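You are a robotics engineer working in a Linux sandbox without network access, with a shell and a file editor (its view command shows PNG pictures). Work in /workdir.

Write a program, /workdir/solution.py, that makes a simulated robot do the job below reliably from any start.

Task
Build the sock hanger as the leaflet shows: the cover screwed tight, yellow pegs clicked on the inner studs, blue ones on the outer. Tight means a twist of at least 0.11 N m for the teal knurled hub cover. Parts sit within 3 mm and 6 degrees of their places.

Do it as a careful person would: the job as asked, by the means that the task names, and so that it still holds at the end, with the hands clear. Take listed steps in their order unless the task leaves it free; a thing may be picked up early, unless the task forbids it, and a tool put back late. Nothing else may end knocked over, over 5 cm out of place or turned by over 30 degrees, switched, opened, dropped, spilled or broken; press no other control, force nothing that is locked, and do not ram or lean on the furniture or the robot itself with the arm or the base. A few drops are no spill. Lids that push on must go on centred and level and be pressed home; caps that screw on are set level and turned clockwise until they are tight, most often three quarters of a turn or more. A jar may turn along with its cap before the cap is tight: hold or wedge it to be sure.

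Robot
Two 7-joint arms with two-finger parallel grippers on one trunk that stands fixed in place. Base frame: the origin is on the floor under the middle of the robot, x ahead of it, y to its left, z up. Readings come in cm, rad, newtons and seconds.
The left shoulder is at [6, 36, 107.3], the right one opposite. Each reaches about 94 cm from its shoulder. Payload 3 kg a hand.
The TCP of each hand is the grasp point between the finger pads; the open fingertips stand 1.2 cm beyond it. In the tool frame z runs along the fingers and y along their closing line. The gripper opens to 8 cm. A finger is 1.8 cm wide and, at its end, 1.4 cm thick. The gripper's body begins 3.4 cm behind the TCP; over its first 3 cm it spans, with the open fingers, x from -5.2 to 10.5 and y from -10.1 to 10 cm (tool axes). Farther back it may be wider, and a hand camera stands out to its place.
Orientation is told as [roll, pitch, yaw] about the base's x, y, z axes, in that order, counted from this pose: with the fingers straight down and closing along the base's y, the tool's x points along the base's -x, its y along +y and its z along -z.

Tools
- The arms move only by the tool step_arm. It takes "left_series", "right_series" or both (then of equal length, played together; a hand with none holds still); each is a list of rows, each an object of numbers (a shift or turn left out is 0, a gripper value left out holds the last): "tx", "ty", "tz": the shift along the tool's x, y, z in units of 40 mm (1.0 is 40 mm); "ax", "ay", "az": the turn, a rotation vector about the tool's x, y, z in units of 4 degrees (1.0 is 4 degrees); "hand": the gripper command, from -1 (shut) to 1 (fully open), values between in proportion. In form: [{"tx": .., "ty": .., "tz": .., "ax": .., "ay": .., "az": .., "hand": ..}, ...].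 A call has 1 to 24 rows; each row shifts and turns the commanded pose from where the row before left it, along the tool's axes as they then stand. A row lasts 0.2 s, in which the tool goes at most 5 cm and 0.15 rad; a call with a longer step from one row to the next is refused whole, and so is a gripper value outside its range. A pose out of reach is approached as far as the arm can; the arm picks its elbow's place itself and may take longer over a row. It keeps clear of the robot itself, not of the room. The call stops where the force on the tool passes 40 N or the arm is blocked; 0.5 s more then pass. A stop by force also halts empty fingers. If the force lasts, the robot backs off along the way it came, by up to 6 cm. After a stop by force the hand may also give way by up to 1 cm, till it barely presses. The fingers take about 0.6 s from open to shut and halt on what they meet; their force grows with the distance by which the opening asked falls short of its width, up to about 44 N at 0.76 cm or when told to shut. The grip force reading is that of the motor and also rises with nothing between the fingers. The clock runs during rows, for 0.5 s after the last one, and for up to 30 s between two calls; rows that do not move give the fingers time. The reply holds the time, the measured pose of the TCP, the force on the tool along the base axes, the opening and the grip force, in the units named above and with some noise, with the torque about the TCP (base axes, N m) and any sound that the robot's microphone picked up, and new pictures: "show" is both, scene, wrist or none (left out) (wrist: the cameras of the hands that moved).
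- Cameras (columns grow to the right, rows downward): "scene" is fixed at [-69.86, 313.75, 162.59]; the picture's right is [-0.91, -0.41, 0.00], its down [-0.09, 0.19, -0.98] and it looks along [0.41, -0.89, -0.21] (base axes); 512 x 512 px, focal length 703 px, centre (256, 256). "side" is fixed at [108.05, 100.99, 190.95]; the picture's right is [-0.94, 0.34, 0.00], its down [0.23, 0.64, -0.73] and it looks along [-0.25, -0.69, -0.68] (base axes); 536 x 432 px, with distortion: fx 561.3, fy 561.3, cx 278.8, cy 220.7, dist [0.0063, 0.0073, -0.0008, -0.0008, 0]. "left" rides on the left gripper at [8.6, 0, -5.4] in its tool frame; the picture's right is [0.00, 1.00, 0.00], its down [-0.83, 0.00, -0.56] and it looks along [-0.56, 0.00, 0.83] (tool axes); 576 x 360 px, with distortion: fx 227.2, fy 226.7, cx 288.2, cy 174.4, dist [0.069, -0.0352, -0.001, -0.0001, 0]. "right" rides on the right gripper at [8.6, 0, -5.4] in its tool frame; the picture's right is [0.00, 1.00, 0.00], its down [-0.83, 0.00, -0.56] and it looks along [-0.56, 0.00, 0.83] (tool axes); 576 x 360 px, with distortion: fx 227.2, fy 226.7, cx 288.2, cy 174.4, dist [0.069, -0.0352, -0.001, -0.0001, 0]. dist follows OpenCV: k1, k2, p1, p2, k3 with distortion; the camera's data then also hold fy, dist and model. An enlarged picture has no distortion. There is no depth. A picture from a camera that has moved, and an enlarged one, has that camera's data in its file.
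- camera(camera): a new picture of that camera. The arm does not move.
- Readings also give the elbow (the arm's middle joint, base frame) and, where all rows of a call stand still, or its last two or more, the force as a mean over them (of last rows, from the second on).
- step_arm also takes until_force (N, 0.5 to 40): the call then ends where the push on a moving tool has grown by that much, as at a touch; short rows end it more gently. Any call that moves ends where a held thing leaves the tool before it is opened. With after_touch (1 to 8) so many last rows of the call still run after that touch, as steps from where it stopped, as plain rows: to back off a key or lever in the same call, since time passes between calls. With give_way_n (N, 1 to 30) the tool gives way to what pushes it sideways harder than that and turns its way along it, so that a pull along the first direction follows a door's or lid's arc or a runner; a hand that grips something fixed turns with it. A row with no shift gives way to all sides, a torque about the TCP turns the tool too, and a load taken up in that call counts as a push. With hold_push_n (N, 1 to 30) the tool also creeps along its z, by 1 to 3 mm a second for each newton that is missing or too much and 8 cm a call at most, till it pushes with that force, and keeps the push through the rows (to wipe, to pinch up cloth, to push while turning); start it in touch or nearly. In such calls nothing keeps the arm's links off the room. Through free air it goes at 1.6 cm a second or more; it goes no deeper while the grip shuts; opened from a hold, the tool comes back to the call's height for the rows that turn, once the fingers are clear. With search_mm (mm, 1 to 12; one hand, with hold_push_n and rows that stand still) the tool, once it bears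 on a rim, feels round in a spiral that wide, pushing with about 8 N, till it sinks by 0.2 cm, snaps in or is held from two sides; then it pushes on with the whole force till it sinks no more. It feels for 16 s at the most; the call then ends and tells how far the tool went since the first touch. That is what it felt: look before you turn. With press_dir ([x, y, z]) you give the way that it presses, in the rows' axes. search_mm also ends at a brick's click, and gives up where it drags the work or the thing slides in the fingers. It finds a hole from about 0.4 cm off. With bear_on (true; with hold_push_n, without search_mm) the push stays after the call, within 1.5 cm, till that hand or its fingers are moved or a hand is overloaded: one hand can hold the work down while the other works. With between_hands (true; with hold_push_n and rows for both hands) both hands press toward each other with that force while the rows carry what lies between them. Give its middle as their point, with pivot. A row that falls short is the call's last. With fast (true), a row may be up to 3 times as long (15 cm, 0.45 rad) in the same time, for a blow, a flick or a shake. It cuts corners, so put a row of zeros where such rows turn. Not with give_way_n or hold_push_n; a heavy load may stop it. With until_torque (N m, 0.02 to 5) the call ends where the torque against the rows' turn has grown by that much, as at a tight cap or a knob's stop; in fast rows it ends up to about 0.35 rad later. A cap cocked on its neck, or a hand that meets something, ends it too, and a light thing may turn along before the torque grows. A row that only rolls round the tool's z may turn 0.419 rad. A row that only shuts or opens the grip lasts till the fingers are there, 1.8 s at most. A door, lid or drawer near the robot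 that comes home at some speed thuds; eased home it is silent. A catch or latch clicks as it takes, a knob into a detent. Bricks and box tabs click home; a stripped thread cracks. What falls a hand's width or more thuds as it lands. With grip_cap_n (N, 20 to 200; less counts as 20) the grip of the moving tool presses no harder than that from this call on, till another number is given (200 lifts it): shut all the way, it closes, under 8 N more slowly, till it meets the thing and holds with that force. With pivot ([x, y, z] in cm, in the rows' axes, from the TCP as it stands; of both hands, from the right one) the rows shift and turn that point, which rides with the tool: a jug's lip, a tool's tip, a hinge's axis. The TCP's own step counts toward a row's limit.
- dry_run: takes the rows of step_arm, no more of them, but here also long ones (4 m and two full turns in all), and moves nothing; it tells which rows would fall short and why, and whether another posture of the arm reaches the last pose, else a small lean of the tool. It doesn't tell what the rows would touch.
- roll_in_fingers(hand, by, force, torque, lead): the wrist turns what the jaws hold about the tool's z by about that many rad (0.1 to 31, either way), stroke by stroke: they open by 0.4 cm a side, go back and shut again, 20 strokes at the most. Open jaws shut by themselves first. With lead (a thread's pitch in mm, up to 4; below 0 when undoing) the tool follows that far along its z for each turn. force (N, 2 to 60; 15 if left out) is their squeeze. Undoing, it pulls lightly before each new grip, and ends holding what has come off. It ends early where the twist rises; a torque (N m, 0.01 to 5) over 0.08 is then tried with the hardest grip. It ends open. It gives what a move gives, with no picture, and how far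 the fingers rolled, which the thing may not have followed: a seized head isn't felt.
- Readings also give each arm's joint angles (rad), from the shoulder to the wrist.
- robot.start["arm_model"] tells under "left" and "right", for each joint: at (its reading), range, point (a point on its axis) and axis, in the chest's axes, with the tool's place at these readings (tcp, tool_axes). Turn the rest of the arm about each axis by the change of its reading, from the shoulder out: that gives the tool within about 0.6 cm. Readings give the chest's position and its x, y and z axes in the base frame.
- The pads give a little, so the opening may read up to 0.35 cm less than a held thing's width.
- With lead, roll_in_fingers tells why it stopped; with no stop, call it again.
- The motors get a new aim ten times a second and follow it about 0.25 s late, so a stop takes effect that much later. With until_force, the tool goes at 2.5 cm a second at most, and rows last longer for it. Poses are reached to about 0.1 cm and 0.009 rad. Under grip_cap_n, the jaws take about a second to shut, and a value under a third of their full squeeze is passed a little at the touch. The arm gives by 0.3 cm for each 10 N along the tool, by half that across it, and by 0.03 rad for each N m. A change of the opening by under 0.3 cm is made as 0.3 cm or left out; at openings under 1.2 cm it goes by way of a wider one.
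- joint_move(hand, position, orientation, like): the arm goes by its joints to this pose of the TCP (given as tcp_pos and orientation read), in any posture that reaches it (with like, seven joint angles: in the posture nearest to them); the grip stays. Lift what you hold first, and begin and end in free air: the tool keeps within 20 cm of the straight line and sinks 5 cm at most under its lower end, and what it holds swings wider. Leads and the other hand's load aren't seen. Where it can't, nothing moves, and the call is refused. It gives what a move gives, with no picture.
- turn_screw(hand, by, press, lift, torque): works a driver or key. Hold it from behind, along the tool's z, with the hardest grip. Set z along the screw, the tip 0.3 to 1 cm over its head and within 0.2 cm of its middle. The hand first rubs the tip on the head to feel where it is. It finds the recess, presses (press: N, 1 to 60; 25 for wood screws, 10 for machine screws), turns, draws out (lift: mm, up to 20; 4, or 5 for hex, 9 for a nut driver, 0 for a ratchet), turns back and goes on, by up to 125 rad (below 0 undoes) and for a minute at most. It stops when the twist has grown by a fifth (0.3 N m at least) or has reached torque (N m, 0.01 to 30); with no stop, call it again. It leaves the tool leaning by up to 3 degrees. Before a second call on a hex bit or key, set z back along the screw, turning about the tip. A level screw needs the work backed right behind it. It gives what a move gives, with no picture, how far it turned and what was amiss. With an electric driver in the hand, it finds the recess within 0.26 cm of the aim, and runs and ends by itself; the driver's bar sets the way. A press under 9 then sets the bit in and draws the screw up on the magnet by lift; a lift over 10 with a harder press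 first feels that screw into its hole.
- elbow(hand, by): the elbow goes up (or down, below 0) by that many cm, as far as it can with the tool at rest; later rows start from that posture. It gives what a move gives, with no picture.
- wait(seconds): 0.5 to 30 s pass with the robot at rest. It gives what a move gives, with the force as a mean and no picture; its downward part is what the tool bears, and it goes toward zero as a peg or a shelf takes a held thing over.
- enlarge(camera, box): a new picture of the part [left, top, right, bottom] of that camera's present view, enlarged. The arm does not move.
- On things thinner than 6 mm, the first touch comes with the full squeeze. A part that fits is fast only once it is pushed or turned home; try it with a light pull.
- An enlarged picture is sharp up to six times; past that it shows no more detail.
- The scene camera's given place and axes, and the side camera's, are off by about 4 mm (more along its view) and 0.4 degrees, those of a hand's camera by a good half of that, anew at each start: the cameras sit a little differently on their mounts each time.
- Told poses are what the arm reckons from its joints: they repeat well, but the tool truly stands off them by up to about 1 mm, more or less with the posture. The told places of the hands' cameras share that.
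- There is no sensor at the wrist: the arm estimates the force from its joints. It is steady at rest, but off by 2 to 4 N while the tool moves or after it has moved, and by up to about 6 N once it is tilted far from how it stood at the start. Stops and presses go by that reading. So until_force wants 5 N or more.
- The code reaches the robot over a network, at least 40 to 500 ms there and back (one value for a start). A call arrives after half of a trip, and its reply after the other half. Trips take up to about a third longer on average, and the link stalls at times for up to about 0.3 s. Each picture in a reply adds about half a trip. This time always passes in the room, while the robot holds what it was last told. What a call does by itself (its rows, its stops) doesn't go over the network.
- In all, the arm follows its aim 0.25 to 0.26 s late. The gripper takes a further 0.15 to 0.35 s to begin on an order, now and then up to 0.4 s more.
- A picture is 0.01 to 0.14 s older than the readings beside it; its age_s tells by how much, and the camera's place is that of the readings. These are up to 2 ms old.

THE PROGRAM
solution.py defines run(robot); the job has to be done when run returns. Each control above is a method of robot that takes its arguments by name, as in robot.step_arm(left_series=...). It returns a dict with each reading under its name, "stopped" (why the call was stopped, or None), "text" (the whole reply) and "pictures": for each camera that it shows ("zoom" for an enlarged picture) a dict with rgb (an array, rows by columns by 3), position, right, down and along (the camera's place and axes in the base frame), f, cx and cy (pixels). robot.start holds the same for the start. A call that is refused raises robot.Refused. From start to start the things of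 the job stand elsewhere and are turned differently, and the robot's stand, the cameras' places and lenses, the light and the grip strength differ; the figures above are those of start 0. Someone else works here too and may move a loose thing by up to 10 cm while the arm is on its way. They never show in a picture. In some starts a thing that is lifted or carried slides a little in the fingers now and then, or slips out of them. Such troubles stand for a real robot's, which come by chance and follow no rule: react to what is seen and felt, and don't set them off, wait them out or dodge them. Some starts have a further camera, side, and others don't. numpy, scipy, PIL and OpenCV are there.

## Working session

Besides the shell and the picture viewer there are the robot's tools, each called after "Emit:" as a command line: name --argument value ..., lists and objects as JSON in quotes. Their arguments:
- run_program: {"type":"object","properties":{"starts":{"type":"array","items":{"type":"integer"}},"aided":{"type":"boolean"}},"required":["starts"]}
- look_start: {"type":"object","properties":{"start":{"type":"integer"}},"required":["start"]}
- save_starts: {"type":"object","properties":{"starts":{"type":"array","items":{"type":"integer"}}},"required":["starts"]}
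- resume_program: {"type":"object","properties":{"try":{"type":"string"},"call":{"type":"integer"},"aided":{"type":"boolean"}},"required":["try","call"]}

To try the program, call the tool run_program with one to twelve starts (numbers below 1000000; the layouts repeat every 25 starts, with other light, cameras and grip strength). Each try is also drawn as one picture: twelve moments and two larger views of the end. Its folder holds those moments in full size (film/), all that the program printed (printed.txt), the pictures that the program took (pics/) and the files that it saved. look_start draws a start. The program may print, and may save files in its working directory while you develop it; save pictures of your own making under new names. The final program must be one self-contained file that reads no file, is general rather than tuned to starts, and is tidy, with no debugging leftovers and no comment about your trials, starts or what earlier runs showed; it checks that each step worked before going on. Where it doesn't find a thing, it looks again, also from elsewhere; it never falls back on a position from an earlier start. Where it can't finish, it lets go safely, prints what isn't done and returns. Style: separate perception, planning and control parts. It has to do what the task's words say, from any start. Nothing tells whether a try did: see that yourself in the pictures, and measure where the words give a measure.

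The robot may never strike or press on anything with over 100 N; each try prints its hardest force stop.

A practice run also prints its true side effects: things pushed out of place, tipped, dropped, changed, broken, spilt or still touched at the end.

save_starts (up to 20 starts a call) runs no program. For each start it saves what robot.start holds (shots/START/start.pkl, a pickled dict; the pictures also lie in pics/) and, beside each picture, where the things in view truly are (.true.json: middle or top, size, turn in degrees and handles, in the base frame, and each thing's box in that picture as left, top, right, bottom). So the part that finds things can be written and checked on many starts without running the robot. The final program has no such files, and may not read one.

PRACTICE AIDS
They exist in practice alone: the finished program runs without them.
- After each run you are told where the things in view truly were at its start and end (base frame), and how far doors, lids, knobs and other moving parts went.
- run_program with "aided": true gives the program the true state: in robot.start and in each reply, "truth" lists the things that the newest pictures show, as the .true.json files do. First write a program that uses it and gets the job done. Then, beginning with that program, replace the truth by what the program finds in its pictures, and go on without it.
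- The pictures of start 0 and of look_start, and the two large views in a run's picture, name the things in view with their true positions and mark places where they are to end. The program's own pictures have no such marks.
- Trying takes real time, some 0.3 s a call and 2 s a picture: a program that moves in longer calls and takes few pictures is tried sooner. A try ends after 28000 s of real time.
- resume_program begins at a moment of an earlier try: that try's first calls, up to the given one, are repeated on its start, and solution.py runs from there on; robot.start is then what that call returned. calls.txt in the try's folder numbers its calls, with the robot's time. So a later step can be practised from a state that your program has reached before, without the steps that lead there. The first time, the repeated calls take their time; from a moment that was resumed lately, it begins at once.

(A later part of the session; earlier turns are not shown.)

```bash
cd /workdir && cat src/42_bench.py src/45_plan.py
```

```text
class Bench:
    """What is known to be on the table, and which places of the hanger are filled.

    `loose` parts have known poses; `hunches` have been glimpsed, but how they lie is yet to be found out;
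    `doubts` are places where a close look did not bear out what had been seen from above.
    """

    def __init__(self):
        self.table = self.top = self.backdrop = self.hub = self.board = self.site = None
        self.loose, self.hunches, self.doubts = [], [], []
        self.filled = set()
        self.skews = [0.0] * SPOKES

    def seat(self, kind, spoke=0):
        return self.hub.pose @ seat_frame(kind, spoke, self.skews[spoke])

    def vacant(self, kind):
        return [k for k in range(1 if kind == "cover" else SPOKES) if (kind, k) not in self.filled]

    def supply(self, kind):
        return [thing for thing in self.loose if thing.kind == kind]

    def missing(self, kind):
        return len(self.vacant(kind)) - len(self.supply(kind))

    def astray(self, thing):
        """Whether an arm or a peg lies so that it cannot be fitted straight away."""
        return thing.kind != "cover" and not thing.upright or thing.kind == "arm" and thing.pose[2, 3] > self.table + 0.25

    def strays(self):
        return sorted(filter(self.astray, self.loose), key=lambda thing: -thing.middle[2])

    def crowd(self):
        """The loose things that the hanger would meet if it turned."""
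        return [thing for thing in self.loose if thing.distance_to(self.hub.middle) < STAR_RADIUS + 1]

    def askew(self, limit):
        return [spoke for spoke, skew in enumerate(self.skews) if abs(skew) > limit]

    def fitted(self):
        return [Thing(kind, self.seat(kind, spoke)) for kind, spoke in sorted(self.filled)]

    def hanger(self):
        return [self.hub] + self.fitted()

    def others(self, without=None):
        """Everything but the hanger."""
        return [thing for thing in self.loose + self.hunches + [self.board] if thing not in (None, without)]

    def things(self, without=None):
        """Everything, less one loose thing or, given the hub, less the hanger."""
        return self.others(without) + ([] if without is self.hub else self.hanger())

    def blockers(self, target):
        """The things that may hide a part of the target."""
        return placed(thing for thing in self.hanger() + self.loose if 0.6 < np.linalg.norm(thing.middle - target.middle) < 16)

    def forget(self, thing):
        if thing in self.loose:
            self.loose.remove(thing)

    def admit(self, thing):
        """Takes in a part that has been examined: as fitted if it sits in a vacant place, else as loose."""
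        height = (thing.pose[2, 3] if thing.upright else thing.corners[:, 2].min()) - self.table
        if thing.upright:
            thing.pose = flat_frame(*thing.pose[:3, 3], yaw_of(thing.pose))
        if height < 0.2:
            thing.pose = shifted(thing.pose, z=-height)
        for spoke in self.vacant(thing.kind) if thing.upright else ():
            off = inverse(self.seat(thing.kind, spoke)) @ thing.pose
            if (math.hypot(*off[:2, 3]) < 0.6 and abs(off[2, 3]) < (0.85 if thing.kind == "cover" else 0.3)
                    and (thing.kind != "arm" or abs(yaw_of(off)) < 0.1)):
                return self.filled.add((thing.kind, spoke))
        self.loose.append(thing)

    def read(self, survey, untouched):
        """Takes over what a survey shows, and tells whether that is all; `untouched` parts are taken to lie flat."""
        pose = survey.hub()
        if pose is None:
            return False
        kept = [thing for thing in self.loose if not untouched and survey.showing(thing) > 0.68]
        self.top, self.backdrop, self.loose, self.hunches = survey.top, survey.backdrop, [], []
        self.read_hub(survey, pose)
        self.read_board(survey)
        self.loose += [thing for thing in kept if all(thing.kind != peg.kind or math.dist(thing.middle, peg.middle) > 2 for peg in self.loose)]
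        self.filled -= {(kind, spoke) for kind, spoke in self.filled if (kind != "arm" or self.vacant("cover"))
                        and survey.showing(Thing(kind, self.seat(kind, spoke))) < 0.3}
        spared = [thing.outline for thing in self.things() if thing.kind == "arm"]
        flat = [Thing("arm", pose) for pose in survey.bars(self.missing("arm"), spared)]
        if self.missing("cover"):
            flat.append(Thing("cover", survey.cover(self.hub.pose)))
        (self.loose if untouched else self.hunches).extend(flat)
        for colour in filter(self.missing, STUDS):
            self.hunches += [Thing(colour, pose) for pose in survey.patches(colour, self.missing(colour) + 1, self.things())]
        return all(sum(thing.kind == kind for thing in self.hunches) >= self.missing(kind) for kind in ("arm", *STUDS))

    def read_hub(self, survey, pose):
        self.hub = Thing("hub", pose)
        views = survey.nearest_views(self.hub.middle, 4)
        if self.table is None:
            self.site = pose = fit_pose(HUB, pose, views, (1, 1, 1, 0, 0, 0.02), (0.6, 0.45) + STAGES).pose
            self.table = survey.table = pose[2, 3]
        self.hub.pose = fit_pose(HUB_OUTLINE, pose, [view.tints() for view in views], (1, 1, 0, 0, 0, 0.1),
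                                 (0.45,) + STAGES, placed(self.fitted())).pose

    def read_board(self, survey):
        pose = survey.board()
        self.board = None if pose is None else Thing("board", pose)
        if self.board:
            pegs = filter(None, (survey.standing_peg(pose @ frame(pin)) for pin in BOARD_PINS))
            self.loose += [peg for peg in pegs if all(math.dist(peg.middle, place) > 2 for place in self.doubts)]

    def read_cover(self, view):
        """The cover on its post, from a close picture; the hub is put under it. None if it is not there."""
        pegs = placed(thing for thing in self.fitted() if thing.kind in STUDS)
        start = shifted(frame(self.hub.pose[:3, 3]), z=(ARM_SIDE + THREAD_START) / 2)
        start = search_pose(COVER, start, [view], (0.9, 0.9, 0.3, 0, 0, 0), 0.15, pegs)
        fit = fit_pose(COVER, start, [view], (0.3, 0.3, 0.4, 0.005, 0.005, 0), blockers=pegs)
        if fit.support < 0.5:
            return None
        self.hub.pose = flat_frame(*fit.pose[:2, 3], self.hub.pose[2, 3], yaw_of(self.hub.pose))
        return Thing("cover", frame(fit.pose[:3, 3]))

    def read_hanger(self, view):
        """Finds the hub's turn by its hook, and the skews of its arms, in a picture of the whole; tells whether all show."""
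        hub, tints = self.hub, [view.tints()]
        hub.pose = search_pose(HUB_OUTLINE, hub.pose, tints, (0, 0, 0, 0, 0, math.pi), 0.2, placed(self.fitted()), lever=11)
        fit = fit_pose(HUB_OUTLINE, hub.pose, tints, (0.1, 0.1, 0, 0, 0, 0.1), blockers=placed(self.fitted()))
        hub.pose, supports = fit.pose, [fit.support]
        for spoke in range(SPOKES):
            arm = Thing("arm", hub.pose @ spoke_frame(spoke))
            start = search_pose(ARM, arm.pose, [view], (0, 0, 0, 0, 0, 0.08), 0.2, self.blockers(arm), lever=ARM_END)
            fit = fit_pose(ARM, start, [view], (0.04, 0.04, 0, 0, 0, 0.05), blockers=self.blockers(arm))
            self.skews[spoke] = wrap(yaw_of(fit.pose) - yaw_of(arm.pose))
            supports.append(fit.support)
        return min(supports) > 0.4


# ============================================================================
# Planning
# ============================================================================

FINGERS_DOWN = np.diag([-1.0, 1.0, -1.0])
CAMERA_IN_TOOL = frame((8.6, 0, -5.4), np.array([[0, 1, 0], [-0.8267, 0, -0.5626], [-0.5626, 0, 0.8267]]).T)
ALL_ROUND = np.radians(np.arange(0, 360, 15))
ARM_HOLD, KNOB_HOLD, PEG_HOLD = 3.3, 2.0, 4.7


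def tool_pose(position, yaw, lean=0.0):
    """Fingers down, the camera on the side opposite to `yaw`; a lean lifts the camera's side."""
    return frame(position, rotation((0, 0, yaw)) @ rotation((0, lean, 0)) @ FINGERS_DOWN)


def tool_angles(pose):
    """The yaw and the lean of a tool pose."""
    yaw = math.atan2(-pose[0, 1], pose[1, 1])
    return yaw, math.atan2(-heading(yaw) @ pose[:2, 2], -pose[2, 2])


def vantage(point, yaw, lean, distance):
    """The tool pose from which the camera looks straight at a point."""
    camera = tool_pose((0, 0, 0), yaw, lean) @ CAMERA_IN_TOOL
    return tool_pose(point - apply(camera, (0, 0, distance)), yaw, lean)


class Reach:
    """Where one arm can put its tool."""

    def __init__(self, shoulder):
        self.shoulder = shoulder
        self.sign = math.copysign(1.0, shoulder[1])

    def bearing(self, position):
        return math.atan2(position[1] - self.shoulder[1], position[0] - self.shoulder[0])

    def middle_yaw(self, position):
        """The tool's yaw at which the last joint stands in the middle of its range."""
        return self.bearing(position) - 0.785 * self.sign

    def wrist_turn(self, pose):
        return wrap(tool_angles(pose)[0] - self.middle_yaw(pose[:3, 3]))

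    def slack(self, pose):
        """How many cm are left before the arm is stretched."""
        flange = pose[:3, 3] - 20.7 * pose[:3, 2] - self.shoulder
        along = flange @ pose[:3, 2]
        return 71.9 - math.hypot(math.sqrt(max(flange @ flange - along ** 2, 0.0)) - 8.8, along)

    def strain(self, pose):
        """A cost that grows toward the arm's limits and is infinite beyond them."""
        slack, turn, (yaw, lean) = self.slack(pose), abs(self.wrist_turn(pose)), tool_angles(pose)
        steepest = 1.4 if abs(wrap(yaw - self.bearing(pose[:3, 3]))) < 1.9 else 0.75
        if slack < 0.9 or turn > 2.72 or not -0.6 < lean < steepest or abs(pose[2, 1]) > 0.4:
            return math.inf
        return 0.4 * max(3.5 - slack, 0) + 2 * max(turn - 2.4, 0)

    def drawn_in(self, pose, slack=1.5):
        """The pose, moved toward the shoulder as far as it takes to reach it."""
        toward = self.shoulder[:2] - pose[:2, 3]
        for _ in range(200):
            if self.slack(pose) >= slack:
                break
            pose = shifted(pose, *(0.2 * toward / np.linalg.norm(toward)))
        return pose

    def path(self, start, goal, step):
        """Poses from start to goal, turning the wrist the way that its range allows."""
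        (yaw0, lean0), (yaw1, lean1) = tool_angles(start), tool_angles(goal)
        turn = self.wrist_turn(goal) - self.wrist_turn(start) + self.middle_yaw(goal[:3, 3]) - self.middle_yaw(start[:3, 3])
        rolls = [rotvec(tool_pose(p[:3, 3], *tool_angles(p))[:3, :3].T @ p[:3, :3]) for p in (start, goal)]
        shift = goal[:3, 3] - start[:3, 3]
        angle = math.hypot(turn, lean1 - lean0) + np.linalg.norm(rolls[1] - rolls[0])
        count = max(1, math.ceil(np.linalg.norm(shift) / step), math.ceil(angle / min(0.14, 0.06 * step)))
        slack = min(self.slack(start), self.slack(goal), 1.8) - 0.3
        while True:
            poses = [self.drawn_in(tool_pose(start[:3, 3] + t * shift, yaw0 + t * turn, lean0 + t * (lean1 - lean0))
                                   @ frame(axes=rotation(rolls[0] + t * (rolls[1] - rolls[0]))), slack)
                     for t in np.arange(1, count + 1) / count]
            if all(gap(a, b)[0] < 4.9 for a, b in zip([start] + poses, poses)):
                return poses
            count += 2


class Terrain:
    """The heights of the table and of some things on it, each widened by a margin."""

    def __init__(self, bench, things, margin):
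        pieces = []
        for thing in things:
            if thing.upright:
                pieces += [(points[:, 2].max(), points) for points in (apply(thing.pose, p) for p in thing.shape.pieces)]
                continue
            for points in (apply(thing.pose, skin) for skin in thing.shape.skins):
                levels = np.linspace(points[:, 2].min(), points[:, 2].max(), 6)
                pieces += [(high, points[points[:, 2] >= low]) for low, high in zip(levels, levels[1:])]
        heights = np.zeros(MAP_SIZE, np.float32)
        for top, points in sorted(pieces, key=lambda piece: piece[0]):
            map_paint(heights, hull_of(points), float(top - bench.table))
        self.table = bench.table
        self.heights = cv2.dilate(np.maximum(heights, bench.backdrop), map_disc(2 * margin + 0.1))

    def clearance(self, points):
        return float((points[:, 2] - self.table - map_value(self.heights, points)).min())

    def admits(self, tool, opening):
        """Whether the gripper has room at this pose."""
        return self.clearance(apply(tool, gripper_cloud(opening))) > 0.1

    def bare(self, points):
        return not map_value(self.heights, points).any()

    def elbow_room(self):
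        """A map of the distance to the nearest thing."""
        return MAP_CELL * cv2.distanceTransform((self.heights == 0).astype(np.uint8), cv2.DIST_L2, 5)


class Grip:
    """A way to hold a part: the tool's pose in the part's frame, the jaws' opening before and their width on it.

    `release` is the pose in which the part is let go, seen from the one in which it comes to rest.
    """

    def __init__(self, pose, opening, width, cost=0.0, release=np.eye(4)):
        self.pose, self.opening, self.width, self.cost, self.release = pose, opening, width, cost, release

    def at_start(self, thing):
        return thing.squared @ self.pose

    def at_goal(self, goal):
        return goal @ self.release @ self.pose


def tip_height(lean):
    """How far the TCP stands above the lowest corner of the fingertips."""
    return FINGERTIP * math.cos(lean) + FINGER_HALF * abs(math.sin(lean))


def by_corner(point, yaw, lean, side):
    """The tool's pose that puts a corner of the fingertips at a point: the camera's side (1) or the other (-1)."""
    return tool_pose(point - apply(tool_pose((0, 0, 0), yaw, lean), (side * FINGER_HALF, 0, FINGERTIP)), yaw, lean)


def side_grip(along=ARM_HOLD, yaw=0.0, lean=0.0, cost=0.0):
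    return Grip(tool_pose((along, 0, 0.55 + tip_height(lean)), yaw, lean), 2.4, 1.33, cost)


def stud_grip(yaw, lean):
    corner = np.append(0.45 * heading(yaw) + (STUDS["yellow"], 0), ARM_SIDE + 0.12)
    return Grip(by_corner(corner, yaw, lean, -1), 2.2, 0.5, 3 + 6 * lean)


def righting_grip(side):
    """The inner stud of an arm that lies on its side; let go nearly upright, the arm tips onto its foot."""
    corner, edge = np.array([STUDS["yellow"], -0.15 * side, ARM_SIDE + 0.12]), frame((0, -0.68 * side, 0))
    return Grip(by_corner(corner, side * math.pi / 2, 1.42, -1), 2.2, 0.5, 2, edge @ roll_frame(0.45 * side) @ inverse(edge))


def raising_grip(yaw, lean):
    """The head of a lying peg, taken so that the tool stays over the table when the peg is stood up."""
    corner = np.append(-0.37 * heading(yaw), 5.05)
    return Grip(by_corner(corner, yaw, lean, 1), *((2.8, 1.6) if abs(math.sin(yaw)) > 0.5 else (2.5, 1.2)), 2 * lean)


def lying_grip(spine, quarter, place, yaw, lean, opening, width, cost):
< truncated 42 characters >at is rolled by so many quarter turns; `place` is seen from its middle."""
    tool = tool_pose((*place, tip_height(lean) - 0.35), yaw, lean)
    return Grip(spine @ roll_frame(quarter * math.pi / 2) @ tool, opening, width, cost + 5 * lean)


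def knob_grip(yaw, lean=0.0):
    return Grip(tool_pose((0, 0, KNOB_HOLD + 0.5 * abs(lean)), yaw, lean), 4.6, 3.08, 8 * abs(lean))


LEANS, BOTH_WAYS, CROSSWISE = (0.0, 0.2, 0.4), (0.0, math.pi), (math.pi / 2, -math.pi / 2)
PEG_GRIPS = [Grip(tool_pose((0, 0, PEG_HOLD), yaw, lean), 2.7, 1.65, 8 * abs(lean))
             for yaw in CROSSWISE for lean in np.arange(-0.3, 0.51, 0.05)]
PEG_GRIPS += [Grip(tool_pose((0, 0, PEG_HOLD), yaw), 2.3, 1.14, 2.0) for yaw in BOTH_WAYS]
FIT_GRIPS = {"arm": [side_grip()], "cover": [knob_grip(yaw) for yaw in ALL_ROUND], "yellow": PEG_GRIPS, "blue": PEG_GRIPS}
UPENDING_GRIPS = dict.fromkeys(STUDS, [raising_grip(yaw, lean) for yaw in BOTH_WAYS + CROSSWISE for lean in (1.2, 1.3)])
UPENDING_GRIPS["arm"] = [righting_grip(side) for side in (1, -1)]
CARRY_GRIPS = {
    "hub": [Grip(tool_pose((0, 0, 1.75 + tip_height(lean)), yaw, lean), 2.6, 0.72, 8 * lean)
            for yaw in ALL_ROUND for lean in (0.0, 0.1, 0.2, 0.3, 0.4)],
    "cover": [knob_grip(yaw, lean) for yaw in ALL_ROUND for lean in (0.0, 0.15, 0.3, 0.45)],
    "arm": UPENDING_GRIPS["arm"]
    + [side_grip(along, yaw, lean, abs(along - ARM_MIDDLE) / 4 + 5 * lean)
       for along in (ARM_MIDDLE, 3.3, 8.6, 1.0, 11.0) for yaw in BOTH_WAYS for lean in LEANS]
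    + [stud_grip(yaw, lean) for yaw in ALL_ROUND for lean in np.arange(0.1, 0.75, 0.07)]
    + [lying_grip(ARM_SPINE, quarter, (along, 0), yaw, lean, 2.4, 1.25, abs(along) / 4)
       for quarter in (1, 3) for along in (-2.3, 1.6, 3.6, -4.8) for yaw in BOTH_WAYS for lean in LEANS],
}
CARRY_GRIPS.update(dict.fromkeys(STUDS, (
    PEG_GRIPS + UPENDING_GRIPS["blue"]
    + [Grip(tool_pose((0, 0, PEG_HOLD + 0.3), yaw, lean), 2.3, 1.14, 2 + 8 * lean) for yaw in BOTH_WAYS for lean in (0.2, 0.4)]
    + [lying_grip(PEG_SPINE, quarter, (along, 0), yaw, lean, width + 1.2, width, cost)
       for quarter in range(4) for along, width, cost in ((1.2, 1.2 if quarter % 2 else 1.6, 0), (-2.9, 1.25, 1))
       for yaw in BOTH_WAYS for lean in LEANS]
    + [lying_grip(PEG_SPINE, quarter, (0, across), yaw, lean, 7.8, PEG_TOP - 0.05, 2 + abs(across))
       for quarter in range(4) for across in (0, 0.45, -0.45) for yaw in CROSSWISE for lean in LEANS])))
# The knob of the screwed-on cover, held so that the gripper's body lies between two spokes and
# the camera rides above the pegs.
HANGER_GRIPS = [Grip(tool_pose((0, 0, ARM_SIDE + 2.2), k * math.pi / 3, 0.13), 4.6, 3.08) for k in range(SPOKES)]
STRAIGHTENING_GRIPS = [Grip(tool_pose((along, 0, 0.92 + tip_height(lean)), yaw, lean), 3.4, 1.33, cost + 5 * lean)
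                       for along, cost in ((11.0, 0), (8.6, 0.3), (5.0, 2)) for yaw in BOTH_WAYS for lean in LEANS]


class Transfer:
    """A plan: this hand takes that thing by this grip and brings it to the goal."""

    def __init__(self, cost, hand, thing, grip, goal, spoke):
        self.cost, self.hand, self.thing, self.grip, self.goal, self.spoke = cost, hand, thing, grip, goal, spoke


def approaches(hands, thing, grips, terrain):
    """The hands and grips that can take a thing from above, each with the tool's pose."""
    for hand, grip in itertools.product(hands, grips):
        tool = grip.at_start(thing)
        if tool[2, 2] < -0.7 and hand.reach.strain(tool) < math.inf and terrain.admits(tool, grip.opening):
            yield hand, grip, tool


def plan_transfer(hands, thing, grips, goals, at_start, at_goal):
    """The cheapest way to bring a thing to one of the goals, given as (pose, cost, spoke); None if there is none."""
    options = []
    for hand, grip, start in approaches(hands, thing, grips, at_start):
        turn = hand.reach.wrist_turn(start)
        cost = grip.cost + hand.misgivings[grip] + hand.reach.strain(start) + 0.1 * abs(turn - hand.reach.wrist_turn(hand.pose))
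        for goal, extra, spoke in goals:
            end = grip.at_goal(goal)
            total = cost + extra + hand.reach.strain(end)
            if total < math.inf:
                options.append(Transfer(total + 0.15 * abs(hand.reach.wrist_turn(end) - turn), hand, thing, grip, goal, spoke))
    options.sort(key=lambda option: option.cost)
    return next((option for option in options if at_goal.admits(option.grip.at_goal(option.goal), option.grip.opening)), None)


def cheapest(plans):
    return min(filter(None, plans), key=lambda plan: plan.cost, default=None)


def plan_fitting(bench, hand, thing):
    """How to bring a loose part to a vacant place of the hanger, or None."""
    if bench.astray(thing):
        return None
    goals = []
    around = Terrain(bench, bench.others(thing), 0.6)
    for spoke in bench.vacant(thing.kind):
        seat = bench.seat(thing.kind, spoke)
        if thing.kind == "cover":
            goals += [(seat @ flat_frame(0, 0, 0, yaw), 0.0, spoke) for yaw in ALL_ROUND[::3]]
        elif thing.kind == "arm" and around.bare(apply(seat, ARM.cloud)):
            goals.append((seat, 0.05 * thing.distance_to(bench.hub.middle), spoke))
        elif thing.kind in STUDS and depth_in(bench.top, seat[:2, 3]) > 1.0 and around.bare(apply(seat, ring(0.8, 0))):
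            goals += [(seat @ flat_frame(0, 0, 0, yaw), 0.0, spoke) for yaw in BOTH_WAYS]
    at_start = Terrain(bench, bench.things(thing), 0.2)
    at_goal = at_start if thing.kind in STUDS else around
    return plan_transfer([hand], thing, FIT_GRIPS[thing.kind], goals, at_start, at_goal)


def lies(thing):
    """The ways to put a thing down, each with the grips that are to take it next: upright, or else as it lies."""
    yield frame(-apply(inverse(thing.pose), thing.middle) * (1, 1, 0)), FIT_GRIPS[thing.kind]
    if thing.kind in SPINES and thing.squared[2, 2] < 0.5:
        own = SPINES[thing.kind][0]
        spine = thing.squared @ own
        pose = roll_frame(math.atan2(spine[2, 1], spine[2, 2])) @ inverse(own)
        yield shifted(pose, z=-apply(pose, thing.shape.corners)[:, 2].min()), UPENDING_GRIPS[thing.kind]


def free_spots(bench, thing, lie, hand, grips):
    """Places, as goals, where a thing is out of the way and the hand can take it again by one of these grips."""
    around = Terrain(bench, bench.things(thing), 1.0)
    shunned = [(pose[:3, 3], STAR_RADIUS + 2.5) for pose in (bench.site, bench.hub.pose)]
    shunned += [(other.middle, 12.0) for other in bench.strays() + bench.hunches if other is not thing]
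    centres, radii = np.array([centre[:2] for centre, _ in shunned]), np.array([radius for _, radius in shunned])
    places = [(0.1 * math.dist(place, thing.middle[:2]) + 0.5 * max(10 - depth_in(bench.top, place), 0), place)
              for place in grid(np.arange(56.0, 84.0, 3.0), np.arange(-54.0, 55.0, 3.0))]
    for cost, place in sorted(places, key=lambda item: item[0]):
        for yaw in ALL_ROUND[::24 if thing.kind == "cover" else 3]:
            there = Thing(thing.kind, flat_frame(*place, bench.table, yaw) @ lie)
            points = footprint([there])
            if ((np.linalg.norm(points[:, None, :2] - centres, axis=2) > radii).all() and around.bare(points)
                    and min(depth_in(bench.top, point) for point in hull_of(points)) > 2.5
                    and any(hand.reach.strain(tool) < 0.3 for _, _, tool in approaches([hand], there, grips, around))):
                yield there.pose, cost, None


def plan_aside(bench, hands, fitter, thing, grips):
    """How to lay a loose thing where it is out of the way and the fitting hand can take it; None if there is no way."""
    terrain = Terrain(bench, bench.things(thing), 0.2)
    if any(approaches(hands, thing, grips, terrain)):
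        for lie, next_grips in lies(thing):
            spots = list(itertools.islice(free_spots(bench, thing, lie, fitter, next_grips), 200 if bench.astray(thing) else 60))
            plan = plan_transfer(hands, thing, grips, spots, terrain, terrain)
            if plan:
                return plan
    return None


def hindrances(bench, hands, thing):
    """The fewest things that have to give way before a part can be taken; the hub stands for the whole hanger."""
    movable = {other: Terrain(bench, [other], 0.2) for other in bench.loose
               if other is not thing and math.dist(other.middle, thing.middle) < 22}
    movable[bench.hub] = Terrain(bench, bench.hanger(), 0.2)
    fixed = Terrain(bench, filter(None, [bench.board]), 0.2)
    options = [[other for other, terrain in movable.items() if not terrain.admits(tool, grip.opening)]
               for _, grip, tool in approaches(hands, thing, CARRY_GRIPS[thing.kind], fixed)]
    return min(options, key=lambda option: len(option) + 1.5 * (bench.hub in option), default=[])


def site_cost(bench, left, right, pose, room):
    """How ill a pose of the hub suits the work that is left; `room` maps the distance to what must stay."""
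    centre = pose[:3, 3]
    spare, inside = map_value(room, centre) - STAR_RADIUS, depth_in(bench.top, centre)
    if spare < 0.7 or inside < 9:
        return math.inf
    knob = tool_pose(centre + (ARM_SIDE + KNOB_HOLD) * UP, right.middle_yaw(centre))
    cost = 2 * max(2.5 - spare, 0) + 0.5 * max(STAR_RADIUS - 1 - inside, 0) + 3 * right.strain(knob)
    cost += sum(left.strain(pose @ spoke_frame(k) @ FIT_GRIPS["arm"][0].pose) for k in bench.vacant("arm"))
    return cost


def standing_room(bench):
    """The distance to the things that are not to be moved out of the way."""
    return Terrain(bench, filter(None, [bench.board]), 0).elbow_room()


def hanger_points(bench, pose):
    """Points all over the hanger if its hub were at this pose."""
    return apply(pose @ inverse(bench.hub.pose), footprint(bench.hanger()))


def plan_site(bench, left, right):
    """The pose of the hub at which both hands can work on the hanger and it has room to turn, or None."""
    room = standing_room(bench)
    around = Terrain(bench, bench.others(), 1.0)
    now = bench.hub.pose
    sites = []
    for x, y in itertools.product(np.arange(60.0, 73.0), np.arange(-8.0, 20.0)):
        crowd = sum(np.clip(STAR_RADIUS + 1 - thing.distance_to((x, y)), 0, 12) * (0.04 if thing.kind == "arm" else 0.2)
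                    for thing in bench.loose)
        poses = [flat_frame(x, y, now[2, 3], yaw) for yaw in np.radians(np.arange(0, 60, 5))]
        costs = [site_cost(bench, left, right, pose, room) for pose in poses]
        if min(costs) < math.inf:
            sites.append((min(costs) + crowd + 0.02 * math.dist((x, y), now[:2, 3]), poses[int(np.argmin(costs))]))
    options = []
    for cost, site in sorted(sites, key=lambda site: site[0])[:30]:
        for k in range(SPOKES):
            pose = site @ flat_frame(0, 0, 0, k * math.pi / 3)
            points = hanger_points(bench, pose)
            overhang = max(-min(depth_in(bench.top, p) for p in hull_of(points)), 0)
            turn = abs(wrap(yaw_of(pose) - yaw_of(now)))
            options.append((cost + site_cost(bench, left, right, pose, room) + 0.3 * turn + 0.2 * overhang
                            + 3 * (not around.bare(points)), pose))
    cost, pose = min(options, key=lambda option: option[0], default=(math.inf, None))
    return pose if cost < math.inf else None


def obstacles(bench, goal):
    """The loose things that lie where the hanger is to go, or on its way if it has loose arms and must stay low."""
    now = bench.hub.pose
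    turn, shift = wrap(yaw_of(goal) - yaw_of(now)), goal[:3, 3] - now[:3, 3]
    shares = np.linspace(0, 1, 25) if bench.filled and bench.vacant("cover") else [1.0]
    points = np.vstack([hanger_points(bench, shifted(now @ flat_frame(0, 0, 0, t * turn), *(t * shift))) for t in shares])
    return [thing for thing in bench.loose if not Terrain(bench, [thing], 0.8).bare(points)]


def plan_carrying(bench, hands, goals):
    """How to bring the hub, with all that is on it, to one of the goals; None if there is no way."""
    terrain = Terrain(bench, bench.others(), 0.4)
    grips = CARRY_GRIPS["hub"] if bench.vacant("cover") else HANGER_GRIPS
    return plan_transfer(hands, bench.hub, grips, goals, terrain, terrain)


def plan_shelters(bench, thing):
    """Poses of the hub, as goals, at which the hanger leaves room to take a part."""
    room, now = Terrain(bench, bench.others(), 0).elbow_room(), bench.hub.pose
    return [(flat_frame(*place, now[2, 3], yaw_of(now)), 0.1 * math.dist(place, now[:2, 3]), None)
            for place in grid(np.arange(60.0, 77.0, 2.0), np.arange(-10.0, 42.0, 2.0))
            if map_value(room, place) > STAR_RADIUS + 1.3 and depth_in(bench.top, place) > 13
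            and thing.distance_to(place) > STAR_RADIUS + 8]


def plan_turn(bench, hand, kind):
    """The pose to which to turn the hanger so that many vacant studs of a kind come within reach, or None."""
    def easy(seat):
        tools = [seat @ tool_pose((0, 0, PEG_HOLD), yaw) for yaw in CROSSWISE]
        return depth_in(bench.top, seat[:2, 3]) > 2 and min(map(hand.reach.strain, tools)) < 0.3

    def merit(pose):
        counts = {colour: sum(easy(pose @ seat_frame(colour, k)) for k in bench.vacant(colour)) for colour in STUDS}
        return 10 * counts[kind] + sum(counts.values()) - 0.2 * gap(bench.hub.pose, pose)[1]

    around = Terrain(bench, bench.loose, 0.8)
    poses = [bench.hub.pose @ flat_frame(0, 0, 0, angle) for angle in np.radians(np.arange(-175, 180, 10)) if abs(angle) > 0.2]
    for pose in sorted((pose for pose in poses if around.bare(hanger_points(bench, pose))), key=merit, reverse=True):
        turned = copy.copy(bench)
        turned.hub = Thing("hub", pose)
        plan = cheapest(plan_fitting(turned, hand, thing) for thing in bench.supply(kind))
        if plan and hand.reach.strain(plan.grip.at_goal(plan.goal)) < 0.6 and depth_in(bench.top, plan.goal[:2, 3]) > 2:
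            return pose
    return None


def plan_straightening(bench, hands, spoke):
    """How to pinch a fitted arm, or None."""
    arm, terrain = Thing("arm", bench.seat("arm", spoke)), Terrain(bench, bench.things(), 0.2)
    return plan_transfer(hands, arm, STRAIGHTENING_GRIPS, [(arm.pose, 0.0, spoke)], terrain, terrain)


def plan_view(bench, reach, pose, opening):
    """A pose for a picture, drawn in and raised as far as it has to be."""
    terrain = Terrain(bench, bench.things(), 1.2)
    pose = reach.drawn_in(pose)
    return reach.drawn_in(shifted(pose, z=max(0.5 - terrain.clearance(apply(pose, gripper_cloud(opening))), 0)))


def plan_route(reach, start, goal, points, terrain):
    """Waypoints up, across and down that keep the tool's points above the terrain."""
    level = max(pose[2, 3] + 0.9 - terrain.clearance(apply(pose, points)) for pose in [start] + reach.path(start, goal, 1.2))
    route = [shifted(pose, z=level - pose[2, 3]) for pose in (start, goal) if level > pose[2, 3] + 0.05]
    return route + [goal]
```

```bash
cd /workdir && cat src/50_control.py src/55_handling.py
```

```text
# ============================================================================
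# Control
# ============================================================================

FULL_OPENING = 8.0


class Mishap(Exception):
    """A step did not go as planned; the table has to be looked over again."""


class Load:
    """A thing in the jaws, with its pose in the tool's frame."""

    def __init__(self, thing, held, grip):
        self.thing, self.held, self.grip = thing, held, grip


class Hand:
    """One arm with its gripper and camera; `misgivings` make the grips dearer that have lately ended in a mishap."""

    # How far (cm) the tool gives way outward for each newton with which it presses down.
    GIVE = 0.013

    def __init__(self, rig, side):
        self.rig, self.side = rig, side
        start = rig.reading
        self.reach = Reach(np.array(start["chest position"]) + start["arm_model"][side]["point"][0])
        self.lens = start["pictures"][side]
        self.mount, self.calibrated = np.zeros(6), False
        self.bias, self.offset, self.skew = np.zeros(3), np.zeros(3), np.eye(3)
        self.load = self.last_grip = None
        self.misgivings = collections.Counter()

    def read(self, name):
        return self.rig.reading[f"{self.side}_{name}"]

    @property
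    def position(self):
        return self.read("tcp_pos") + self.offset + self.bias

    @property
    def pose(self):
        """The tool's pose as read, brought in line with the camera's place in the last picture."""
        turn = Rotation.from_euler("xyz", self.read("orientation")).as_matrix()
        return frame(self.position, self.skew @ turn @ FINGERS_DOWN)

    @property
    def width(self):
        return self.read("grip_width")

    @property
    def push(self):
        """The force with which the tool presses down."""
        return self.read("force")[2]

    @property
    def twisted(self):
        """Whether the upper arm has rolled so far that the shoulder's joints may run out of range."""
        return abs(self.read("joint angles")[2]) > 1.0

    @property
    def holding(self):
        return abs(self.width - self.load.grip.width) < 0.3

    @property
    def load_pose(self):
        return self.pose @ self.load.held

    def tool_for(self, pose):
        """The tool's pose that puts the load at this pose."""
        return pose @ inverse(self.load.held)

    def step(self, rows, **options):
        """Plays rows; tells whether nothing stopped them and none fell short."""
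        reply = self.rig.call("step_arm", **{f"{self.side}_series": rows}, **options)
        return not reply["stopped"] and "out of reach" not in reply["text"]

    def move(self, *goals, step=4.5, opening=None, **options):
        """Goes through the poses by `step` cm a row, halting at each; tells whether nothing stopped it."""
        poses = [self.pose]
        for goal in goals:
            poses += self.reach.path(poses[-1], goal, step) + [goal]
        poses.pop()
        for first in range(1, len(poses), 24):
            rows, last = [], poses[first - 1]
            for pose in poses[first:first + 24]:
                change = inverse(last) @ pose
                values = np.concatenate([change[:3, 3] / 4, np.degrees(rotvec(change[:3, :3])) / 4])
                rows.append(dict(zip(("tx", "ty", "tz", "ax", "ay", "az"), map(float, values))))
                if opening is not None:
                    rows[-1]["hand"] = 2 * opening / FULL_OPENING - 1
                last = pose
            if not self.step(rows, **options):
                return False
        return True

    def shift_rows(self, shift, count):
        shift = self.pose[:3, :3].T @ shift / (4 * count)
        return [dict(zip(("tx", "ty", "tz"), map(float, shift)))] * count

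    def nudge(self, x=0.0, y=0.0, z=0.0, step=0.5):
        """Shifts the commanded pose along the base axes, whatever the tool bears on."""
        count = min(max(1, math.ceil(math.hypot(x, y, z) / step)), 23)
        return self.step(self.shift_rows((x, y, z), count) + [{}])

    def lower(self, pose):
        """Goes gently down to a pose, or till the load bears on something."""
        if not self.move(pose, step=0.4, until_force=9):
            self.nudge(z=max(self.push - 2, 0) / 30)

    def settle(self, pose):
        """Brings the load to a pose as closely as the arm can."""
        if not self.move(self.tool_for(pose), step=1.5):
            raise Mishap(f"the {self.load.thing.kind} part cannot be brought to its place")
        for _ in range(4):
            error = pose[:3, 3] - self.load_pose[:3, 3]
            if math.hypot(*error[:2]) < 0.055 and abs(error[2]) < 0.08:
                break
            self.nudge(*(0.7 * error))

    def screw(self, angle, push, torque):
        """Turns the tool clockwise about its axis while pressing down, at most till the twist has grown by `torque`."""
        give = self.GIVE * push * heading(self.reach.bearing(self.position))
        self.step(self.shift_rows((*-give, 0), 2) + [{}] * 2, hold_push_n=push)
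        count = min(math.ceil(abs(angle) / 0.05), 24)
        if self.step([{"az": math.degrees(angle) / (4 * count)}] * count, hold_push_n=push, until_torque=torque):
            self.nudge(*give, max(self.push - 2, 0) / 20)

    def untwist(self, pose):
        """Goes to a pose in free air by the joints, in the posture with the elbow straight up."""
        out = pose[:2, 3] - self.reach.shoulder[:2]
        like = [-self.reach.sign * math.atan2(out[1], out[0]), 0.2, 0.0, 2.0, 0.0, 1.0, -1.0]
        self.rig.call("joint_move", hand=self.side, position=pose[:3, 3].tolist(),
                      orientation=[0.0, 0.0, tool_angles(pose)[0]], like=like)

    def open(self, opening):
        self.step([{"hand": 2 * opening / FULL_OPENING - 1}])

    def view_of(self, picture):
        view = View(dict(picture, position=picture["position"] + self.bias), self.mount)
        view.tool = view.told @ inverse(CAMERA_IN_TOOL)
        view.blockers = [(Shape(screens=gripper_pieces(self.width)), view.tool)]
        self.offset = self.offset + view.tool[:3, 3] - self.position
        self.skew = rotation(rotvec(view.tool[:3, :3] @ self.pose[:3, :3].T @ self.skew))
        return view

    def picture(self):
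        return self.view_of(self.rig.call("camera", camera=self.side)["pictures"][self.side])

    def close_up(self, points, border=0.5):
        """An enlarged picture that holds these points."""
        camera = self.pose @ CAMERA_IN_TOOL
        wide = View(dict(self.lens, position=camera[:3, 3], right=camera[:3, 0], down=camera[:3, 1],
                         along=camera[:3, 2]), self.mount)
        pixels = np.clip(wide.project(points), 0, wide.size)
        half = np.ptp(pixels, axis=0) / 2 + border * wide.scale(np.mean(points, axis=0))
        half = wide.size / 2 * np.clip((2 * half / wide.size).max(), 1 / 6, 1)
        middle = np.clip((pixels.min(0) + pixels.max(0)) / 2, half, wide.size - half)
        corners = [int(v) for v in np.concatenate([middle - half, middle + half]).round()]
        return self.view_of(self.rig.call("enlarge", camera=self.side, box=corners)["pictures"]["zoom"])


class Rig:
    """The robot with its latest readings."""

    def __init__(self, robot):
        self.robot, self.reading = robot, dict(robot.start)
        self.left, self.right = self.hands = Hand(self, "left"), Hand(self, "right")

    def call(self, name, **arguments):
        try:
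            reply = getattr(self.robot, name)(**arguments)
        except self.robot.Refused as refusal:
            raise Mishap(f"the robot refused a call: {refusal}") from None
        self.reading.update(reply)
        return reply

    def heard(self, sound):
        return any(line.startswith("heard") and sound in line for line in self.reading["text"].splitlines())


class Sighting:
    """How a kind of part is looked for close up: how far off it may be, and what counts as seen."""

    def __init__(self, spans, sigma, least):
        self.spans, self.sigma, self.least = spans, sigma, least

    def fit(self, shape, pose, view, basis, blockers=()):
        start = search_pose(shape, pose, [view], self.spans, 0.11, blockers, basis)
        fits = [fit_pose(shape, start, [view], self.sigma, blockers=blockers, basis=basis)]
        if fits[0].support < 0.8:
            fits.append(fit_pose(shape, pose, [view], self.sigma, blockers=blockers, basis=basis))
        return max(fits, key=lambda fit: fit.support)


# A resting part may be off along the table; a held one slides between the pads and tips about their line.
RESTING = {
    "hub": Sighting((0.9, 0.9, 0, 0, 0, 0.1), (1, 1, 0.25, 0, 0, 0.2), 0.55),
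    "arm": Sighting((0.7, 0.7, 0, 0, 0, 0.08), (2, 2, 0.05, 0, 0, 0.3), 0.62),
    "cover": Sighting((0.9, 0.9, 0, 0, 0, 0), ROUND, 0.55),
    **dict.fromkeys(STUDS, Sighting((0.7, 0.7, 0, 0, 0, 0.1), (1, 1, 0.05, 0.01, 0.01, 0.2), 0.5)),
}
HELD = Sighting((0.55, 0, 0.33, 0, 0.2, 0), (0.3, 0.1, 0.12, 0.01, 0.08, 0.015), 0.45)


class Handler:
    """Looking at things, taking them and putting them down."""

    # Camera places over the table as (x, y to the hand's own side); the later rounds look from elsewhere.
    SURVEY_ROUNDS = (((82, 21), (65, 21)), ((80, 42), (70, 42), (70, 4)), ((80, 10), (74, 30), (62, 8)))
    SURVEY_HEIGHT, HOVER = 108.0, 5.5

    def __init__(self, robot):
        self.rig, self.bench = Rig(robot), Bench()
        self.setbacks = 0

    def fitter(self, kind):
        return self.rig.left if kind == "arm" else self.rig.right

    # Getting about

    def travel(self, hand, goal, opening=None):
        """Goes to a pose over whatever stands in the way, by way of the parking place if the posture needs it."""
        bench, carried = self.bench, hand.load and hand.load.thing
        points = gripper_cloud(round(max(hand.width, opening or 0) + 0.1, 1))
        if carried:
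            own = hanger_points(bench, np.eye(4)) if carried is bench.hub else carried.shape.cloud
            points = np.vstack([points, apply(hand.load.held, own)])
        terrain = Terrain(bench, bench.things(carried), 1.2)
        self.make_way(hand)
        if hand.twisted and not carried:
            self.park(hand)
        for _ in range(2):
            route = plan_route(hand.reach, hand.pose, goal, points, terrain)
            arrived = hand.move(*route, step=3.5 if carried else 4.5, opening=opening)
            if carried:
                self.check_grip(hand)
            if arrived:
                return
            if self.rig.reading["stopped"] or carried is bench.hub:
                break
            self.park(hand)
        raise Mishap(f"the {hand.side} hand did not get to where it was sent")

    def rise(self, hand, level):
        if hand.position[2] < level:
            hand.move(shifted(hand.pose, z=level - hand.position[2]), step=3)

    def park(self, hand):
        place = np.array([58.0, 64.0 * hand.reach.sign, self.SURVEY_HEIGHT - 6])
        pose = tool_pose(place, hand.reach.middle_yaw(place) - 0.6 * hand.reach.sign)
        if np.linalg.norm(hand.position - place) > 3:
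            self.rise(hand, place[2] - 8)
            hand.move(pose)
        if abs(hand.read("joint angles")[2]) > 0.5 or np.linalg.norm(hand.position - place) > 3:
            hand.untwist(pose)

    def make_way(self, hand):
        for other in self.rig.hands:
            if other is not hand:
                self.park(other)

    def face(self, hand, point, turn, lean, distance, opening):
        """Points the camera at a point, the wrist turned so far from its middle, and a little otherwise after a setback."""
        yaw = hand.reach.middle_yaw(point) + turn * hand.reach.sign + (0.0, 0.15, -0.3, 0.3, -0.15)[self.setbacks % 5]
        pose = shifted(vantage(point, yaw, lean, distance), *heading(yaw))
        self.travel(hand, plan_view(self.bench, hand.reach, pose, opening), opening)

    # Looking

    def survey_views(self, places):
        views = []
        for hand in sorted(self.rig.hands, key=lambda hand: abs(hand.position[1])):
            self.make_way(hand)
            self.rise(hand, self.SURVEY_HEIGHT - 14)
            for x, y in places:
                hand.move(vantage(np.array([x, y * hand.reach.sign, self.SURVEY_HEIGHT]), math.pi, 0.6, 0), opening=FULL_OPENING)
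                views.append(hand.picture())
        return views

    def take_stock(self):
        """Finds the hub and all parts that are still to be fitted; from more places while some are missing or mishaps recur."""
        bench, views, untouched = self.bench, [], not any(hand.last_grip for hand in self.rig.hands)
        for count, places in enumerate(self.SURVEY_ROUNDS, 1):
            views += self.survey_views(places)
            if count >= min(self.setbacks, len(self.SURVEY_ROUNDS)) and bench.read(Survey(views, bench.table), untouched):
                return
        if bench.hub is None:
            raise Mishap("the hub is not to be seen")

    def examine(self, hunch):
        """Looks at a glimpsed part from three sides to find out how it lies."""
        bench, spot = self.bench, np.append(hunch.middle[:2], self.bench.table)
        if bench.missing(hunch.kind):
            hand = min(self.rig.hands, key=lambda hand: math.dist(hand.reach.shoulder, spot) - 6 * (hand is self.fitter(hunch.kind)))
            half, views = 8 if hunch.kind == "arm" else 6, []
            for turn in (1.9, 0.0, -1.9):
                self.face(hand, spot + UP, turn, 0.15, 22, FULL_OPENING)
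                views.append(hand.close_up(spot + box(-half, half, -half, half, 1, 1), 0))
            known = [thing for thing in bench.things() if thing not in bench.hunches]
            fit = Scan(views, hunch, known, bench.table).fit()
            if fit.support > 0.55 and fit.count > 150:
                bench.admit(Thing(hunch.kind, fit.pose))
        bench.hunches.remove(hunch)

    def overview(self):
        """Finds how the covered hanger is turned and how its arms lie."""
        bench, hand = self.bench, self.rig.right
        self.travel(hand, hand.reach.drawn_in(vantage(bench.hub.pose[:3, 3], math.pi, 0.6, 27)), FULL_OPENING)
        view = hand.close_up(apply(bench.hub.pose, ring(STAR_RADIUS, 1)), 0.5)
        self.locate_cover(view)
        if not bench.read_hanger(view):
            raise Mishap("the hanger does not look as it should")

    def locate(self, thing, view, blockers=()):
        """Corrects the pose of a resting thing from a close picture."""
        if thing is self.bench.hub and not self.bench.vacant("cover"):
            self.locate_cover(view)
            return
        sighting, basis = RESTING[thing.kind], inverse(thing.pose) @ frame(thing.middle)
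        fit = sighting.fit(thing.shape, thing.pose, view, basis, self.bench.blockers(thing) + list(blockers))
        if fit.support < sighting.least:
            self.bench.forget(thing)
            self.bench.doubts.append(thing.middle)
            raise Mishap(f"the {thing.kind} part is not where it was")
        thing.pose = fit.pose

    def locate_cover(self, view):
        cover = self.bench.read_cover(view)
        if cover is None:
            self.bench.filled.discard(("cover", 0))
            raise Mishap("the cover is not where it was")
        return cover

    def locate_load(self, hand):
        """Corrects the pose of the load in the jaws; returns it as something that hides what lies behind."""
        load = hand.load
        points = apply(load.held, load.thing.shape.corners)
        view = hand.close_up(apply(hand.pose, points[points[:, 0] > -4]), 0.7)
        fit = HELD.fit(load.thing.shape, view.tool @ load.held, view, inverse(load.held))
        if fit.support < HELD.least:
            raise Mishap(f"the {load.thing.kind} part has shifted in the jaws")
        load.held = inverse(view.tool) @ fit.pose
        return [(load.thing.shape, fit.pose)]

    def calibrate(self, hand):
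        """Finds how the camera sits on its mount, from pictures of the hub from four sides."""
        hub = self.bench.hub
        views, poses = [], []
        for turn, lean in ((1.9, 0.0), (0.5, -0.25), (-0.9, 0.0), (-2.1, 0.45)):
            self.face(hand, hub.pose[:3, 3] + UP, turn, lean, 16, 5.0)
            views.append(hand.close_up(hub.corners, 0.9))
            self.locate(hub, views[-1])
            poses.append(hub.pose)
        mount, hub.pose = fit_mount(HUB, poses, views, hand.mount)
        if rate_pose(HUB, hub.pose, views, self.bench.blockers(hub)).support < 0.65:
            raise Mishap("the pictures of the hub do not agree")
        if any(other.calibrated for other in self.rig.hands):
            hand.bias = hand.bias + (0, 0, self.bench.table - hub.pose[2, 3])
            hub.pose = shifted(hub.pose, z=self.bench.table - hub.pose[2, 3])
        self.bench.table, hand.mount, hand.calibrated = hub.pose[2, 3], mount, True

    # Taking and putting down

    def check_grip(self, hand):
        if not hand.holding:
            raise Mishap(f"the {hand.load.thing.kind} part is not in the jaws")

    def approach(self, plan):
        """Goes over the thing and looks at it close up; tells whether the plan still holds."""
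        hand, thing, grip = plan.hand, plan.thing, plan.grip
        hand.last_grip, before = grip, thing.pose
        self.travel(hand, shifted(grip.at_start(thing), z=self.HOVER), grip.opening)
        self.locate(thing, hand.close_up(thing.corners, 0.9))
        distance, angle = gap(before, thing.pose)
        return distance < 0.9 and angle < 0.12 and hand.reach.slack(grip.at_start(thing)) > 0.4

    def take(self, planner):
        """Grips a thing as planned, planning anew if it lies otherwise than thought; returns the plan, if there is one."""
        for plan in itertools.islice(iter(planner, None), 4):
            if self.approach(plan):
                self.close_on(plan.hand, plan.thing, plan.grip)
                return plan
        return None

    def close_on(self, hand, thing, grip):
        target = grip.at_start(thing)
        self.bench.forget(thing)
        if not hand.move(shifted(target, z=2.5), target, step=1.5, until_force=11):
            raise Mishap(f"the fingers met something over the {thing.kind} part")
        error = target[:3, 3] - hand.position
        if np.linalg.norm(error) > 0.16:
            hand.nudge(*(0.8 * error))
        hand.open(0)
        hand.load = Load(thing, inverse(hand.pose) @ thing.squared, grip)
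        self.check_grip(hand)

    def let_go(self, hand, lift=3.5):
        opening = min(max(hand.load.grip.opening, hand.width + 1.0), FULL_OPENING)
        hand.load = None
        hand.open(opening)
        hand.move(shifted(hand.pose, z=lift), step=2)

    def put_down(self, hand, goal):
        """Puts the load down at a pose and looks whether it has stayed there."""
        thing, tool = hand.load.thing, hand.tool_for(goal @ hand.load.grip.release)
        self.travel(hand, shifted(tool, z=0.8))
        hand.lower(shifted(tool, z=-0.03))
        thing.pose = goal
        if thing is not self.bench.hub:
            self.bench.loose.append(thing)
        self.let_go(hand, self.HOVER)
        self.locate(thing, hand.close_up(thing.corners, 0.9))

    def set_down(self, hand):
        """Lowers whatever is in the jaws till it bears on something, and lets go."""
        if hand.width > 0.2:
            hand.lower(shifted(hand.pose, z=min(self.bench.table + 1.5 - hand.position[2], 0)))
        self.let_go(hand)

    def unload(self, hand):
        """Lays a loose part in a sound grip aside; anything else is let go where it is."""
        thing, grip = hand.load.thing, hand.load.grip
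        try:
            if hand.holding and thing is not self.bench.hub and self.bench.missing(thing.kind):
                hand.move(shifted(hand.pose, z=4), step=2)
                thing.pose = hand.pose @ inverse(grip.pose)
                plan = plan_aside(self.bench, [hand], self.fitter(thing.kind), thing, [grip])
                if plan:
                    self.put_down(hand, plan.goal)
        finally:
            if hand.load:
                self.set_down(hand)

    def transfer(self, planner):
        """Takes a thing and puts it down as planned; tells whether there was a way."""
        plan = self.take(planner)
        if plan:
            self.put_down(plan.hand, plan.goal)
        return plan is not None

    def set_aside(self, thing):
        """Lays a loose thing where it is out of the way and within easy reach; tells whether there was a way."""
        return self.transfer(lambda: plan_aside(self.bench, self.rig.hands, self.fitter(thing.kind), thing, CARRY_GRIPS[thing.kind]))

    def carry_hanger(self, goals):
        """Brings the hanger to one of the goals; tells whether there was a way. What leant on it has to be examined anew."""
        bench = self.bench
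        leaning = [thing for thing in bench.crowd() if bench.astray(thing)]
        if not self.transfer(lambda: plan_carrying(bench, self.rig.hands, goals)):
            return False
        for thing in leaning:
            bench.forget(thing)
            bench.hunches.append(thing)
        return True
```

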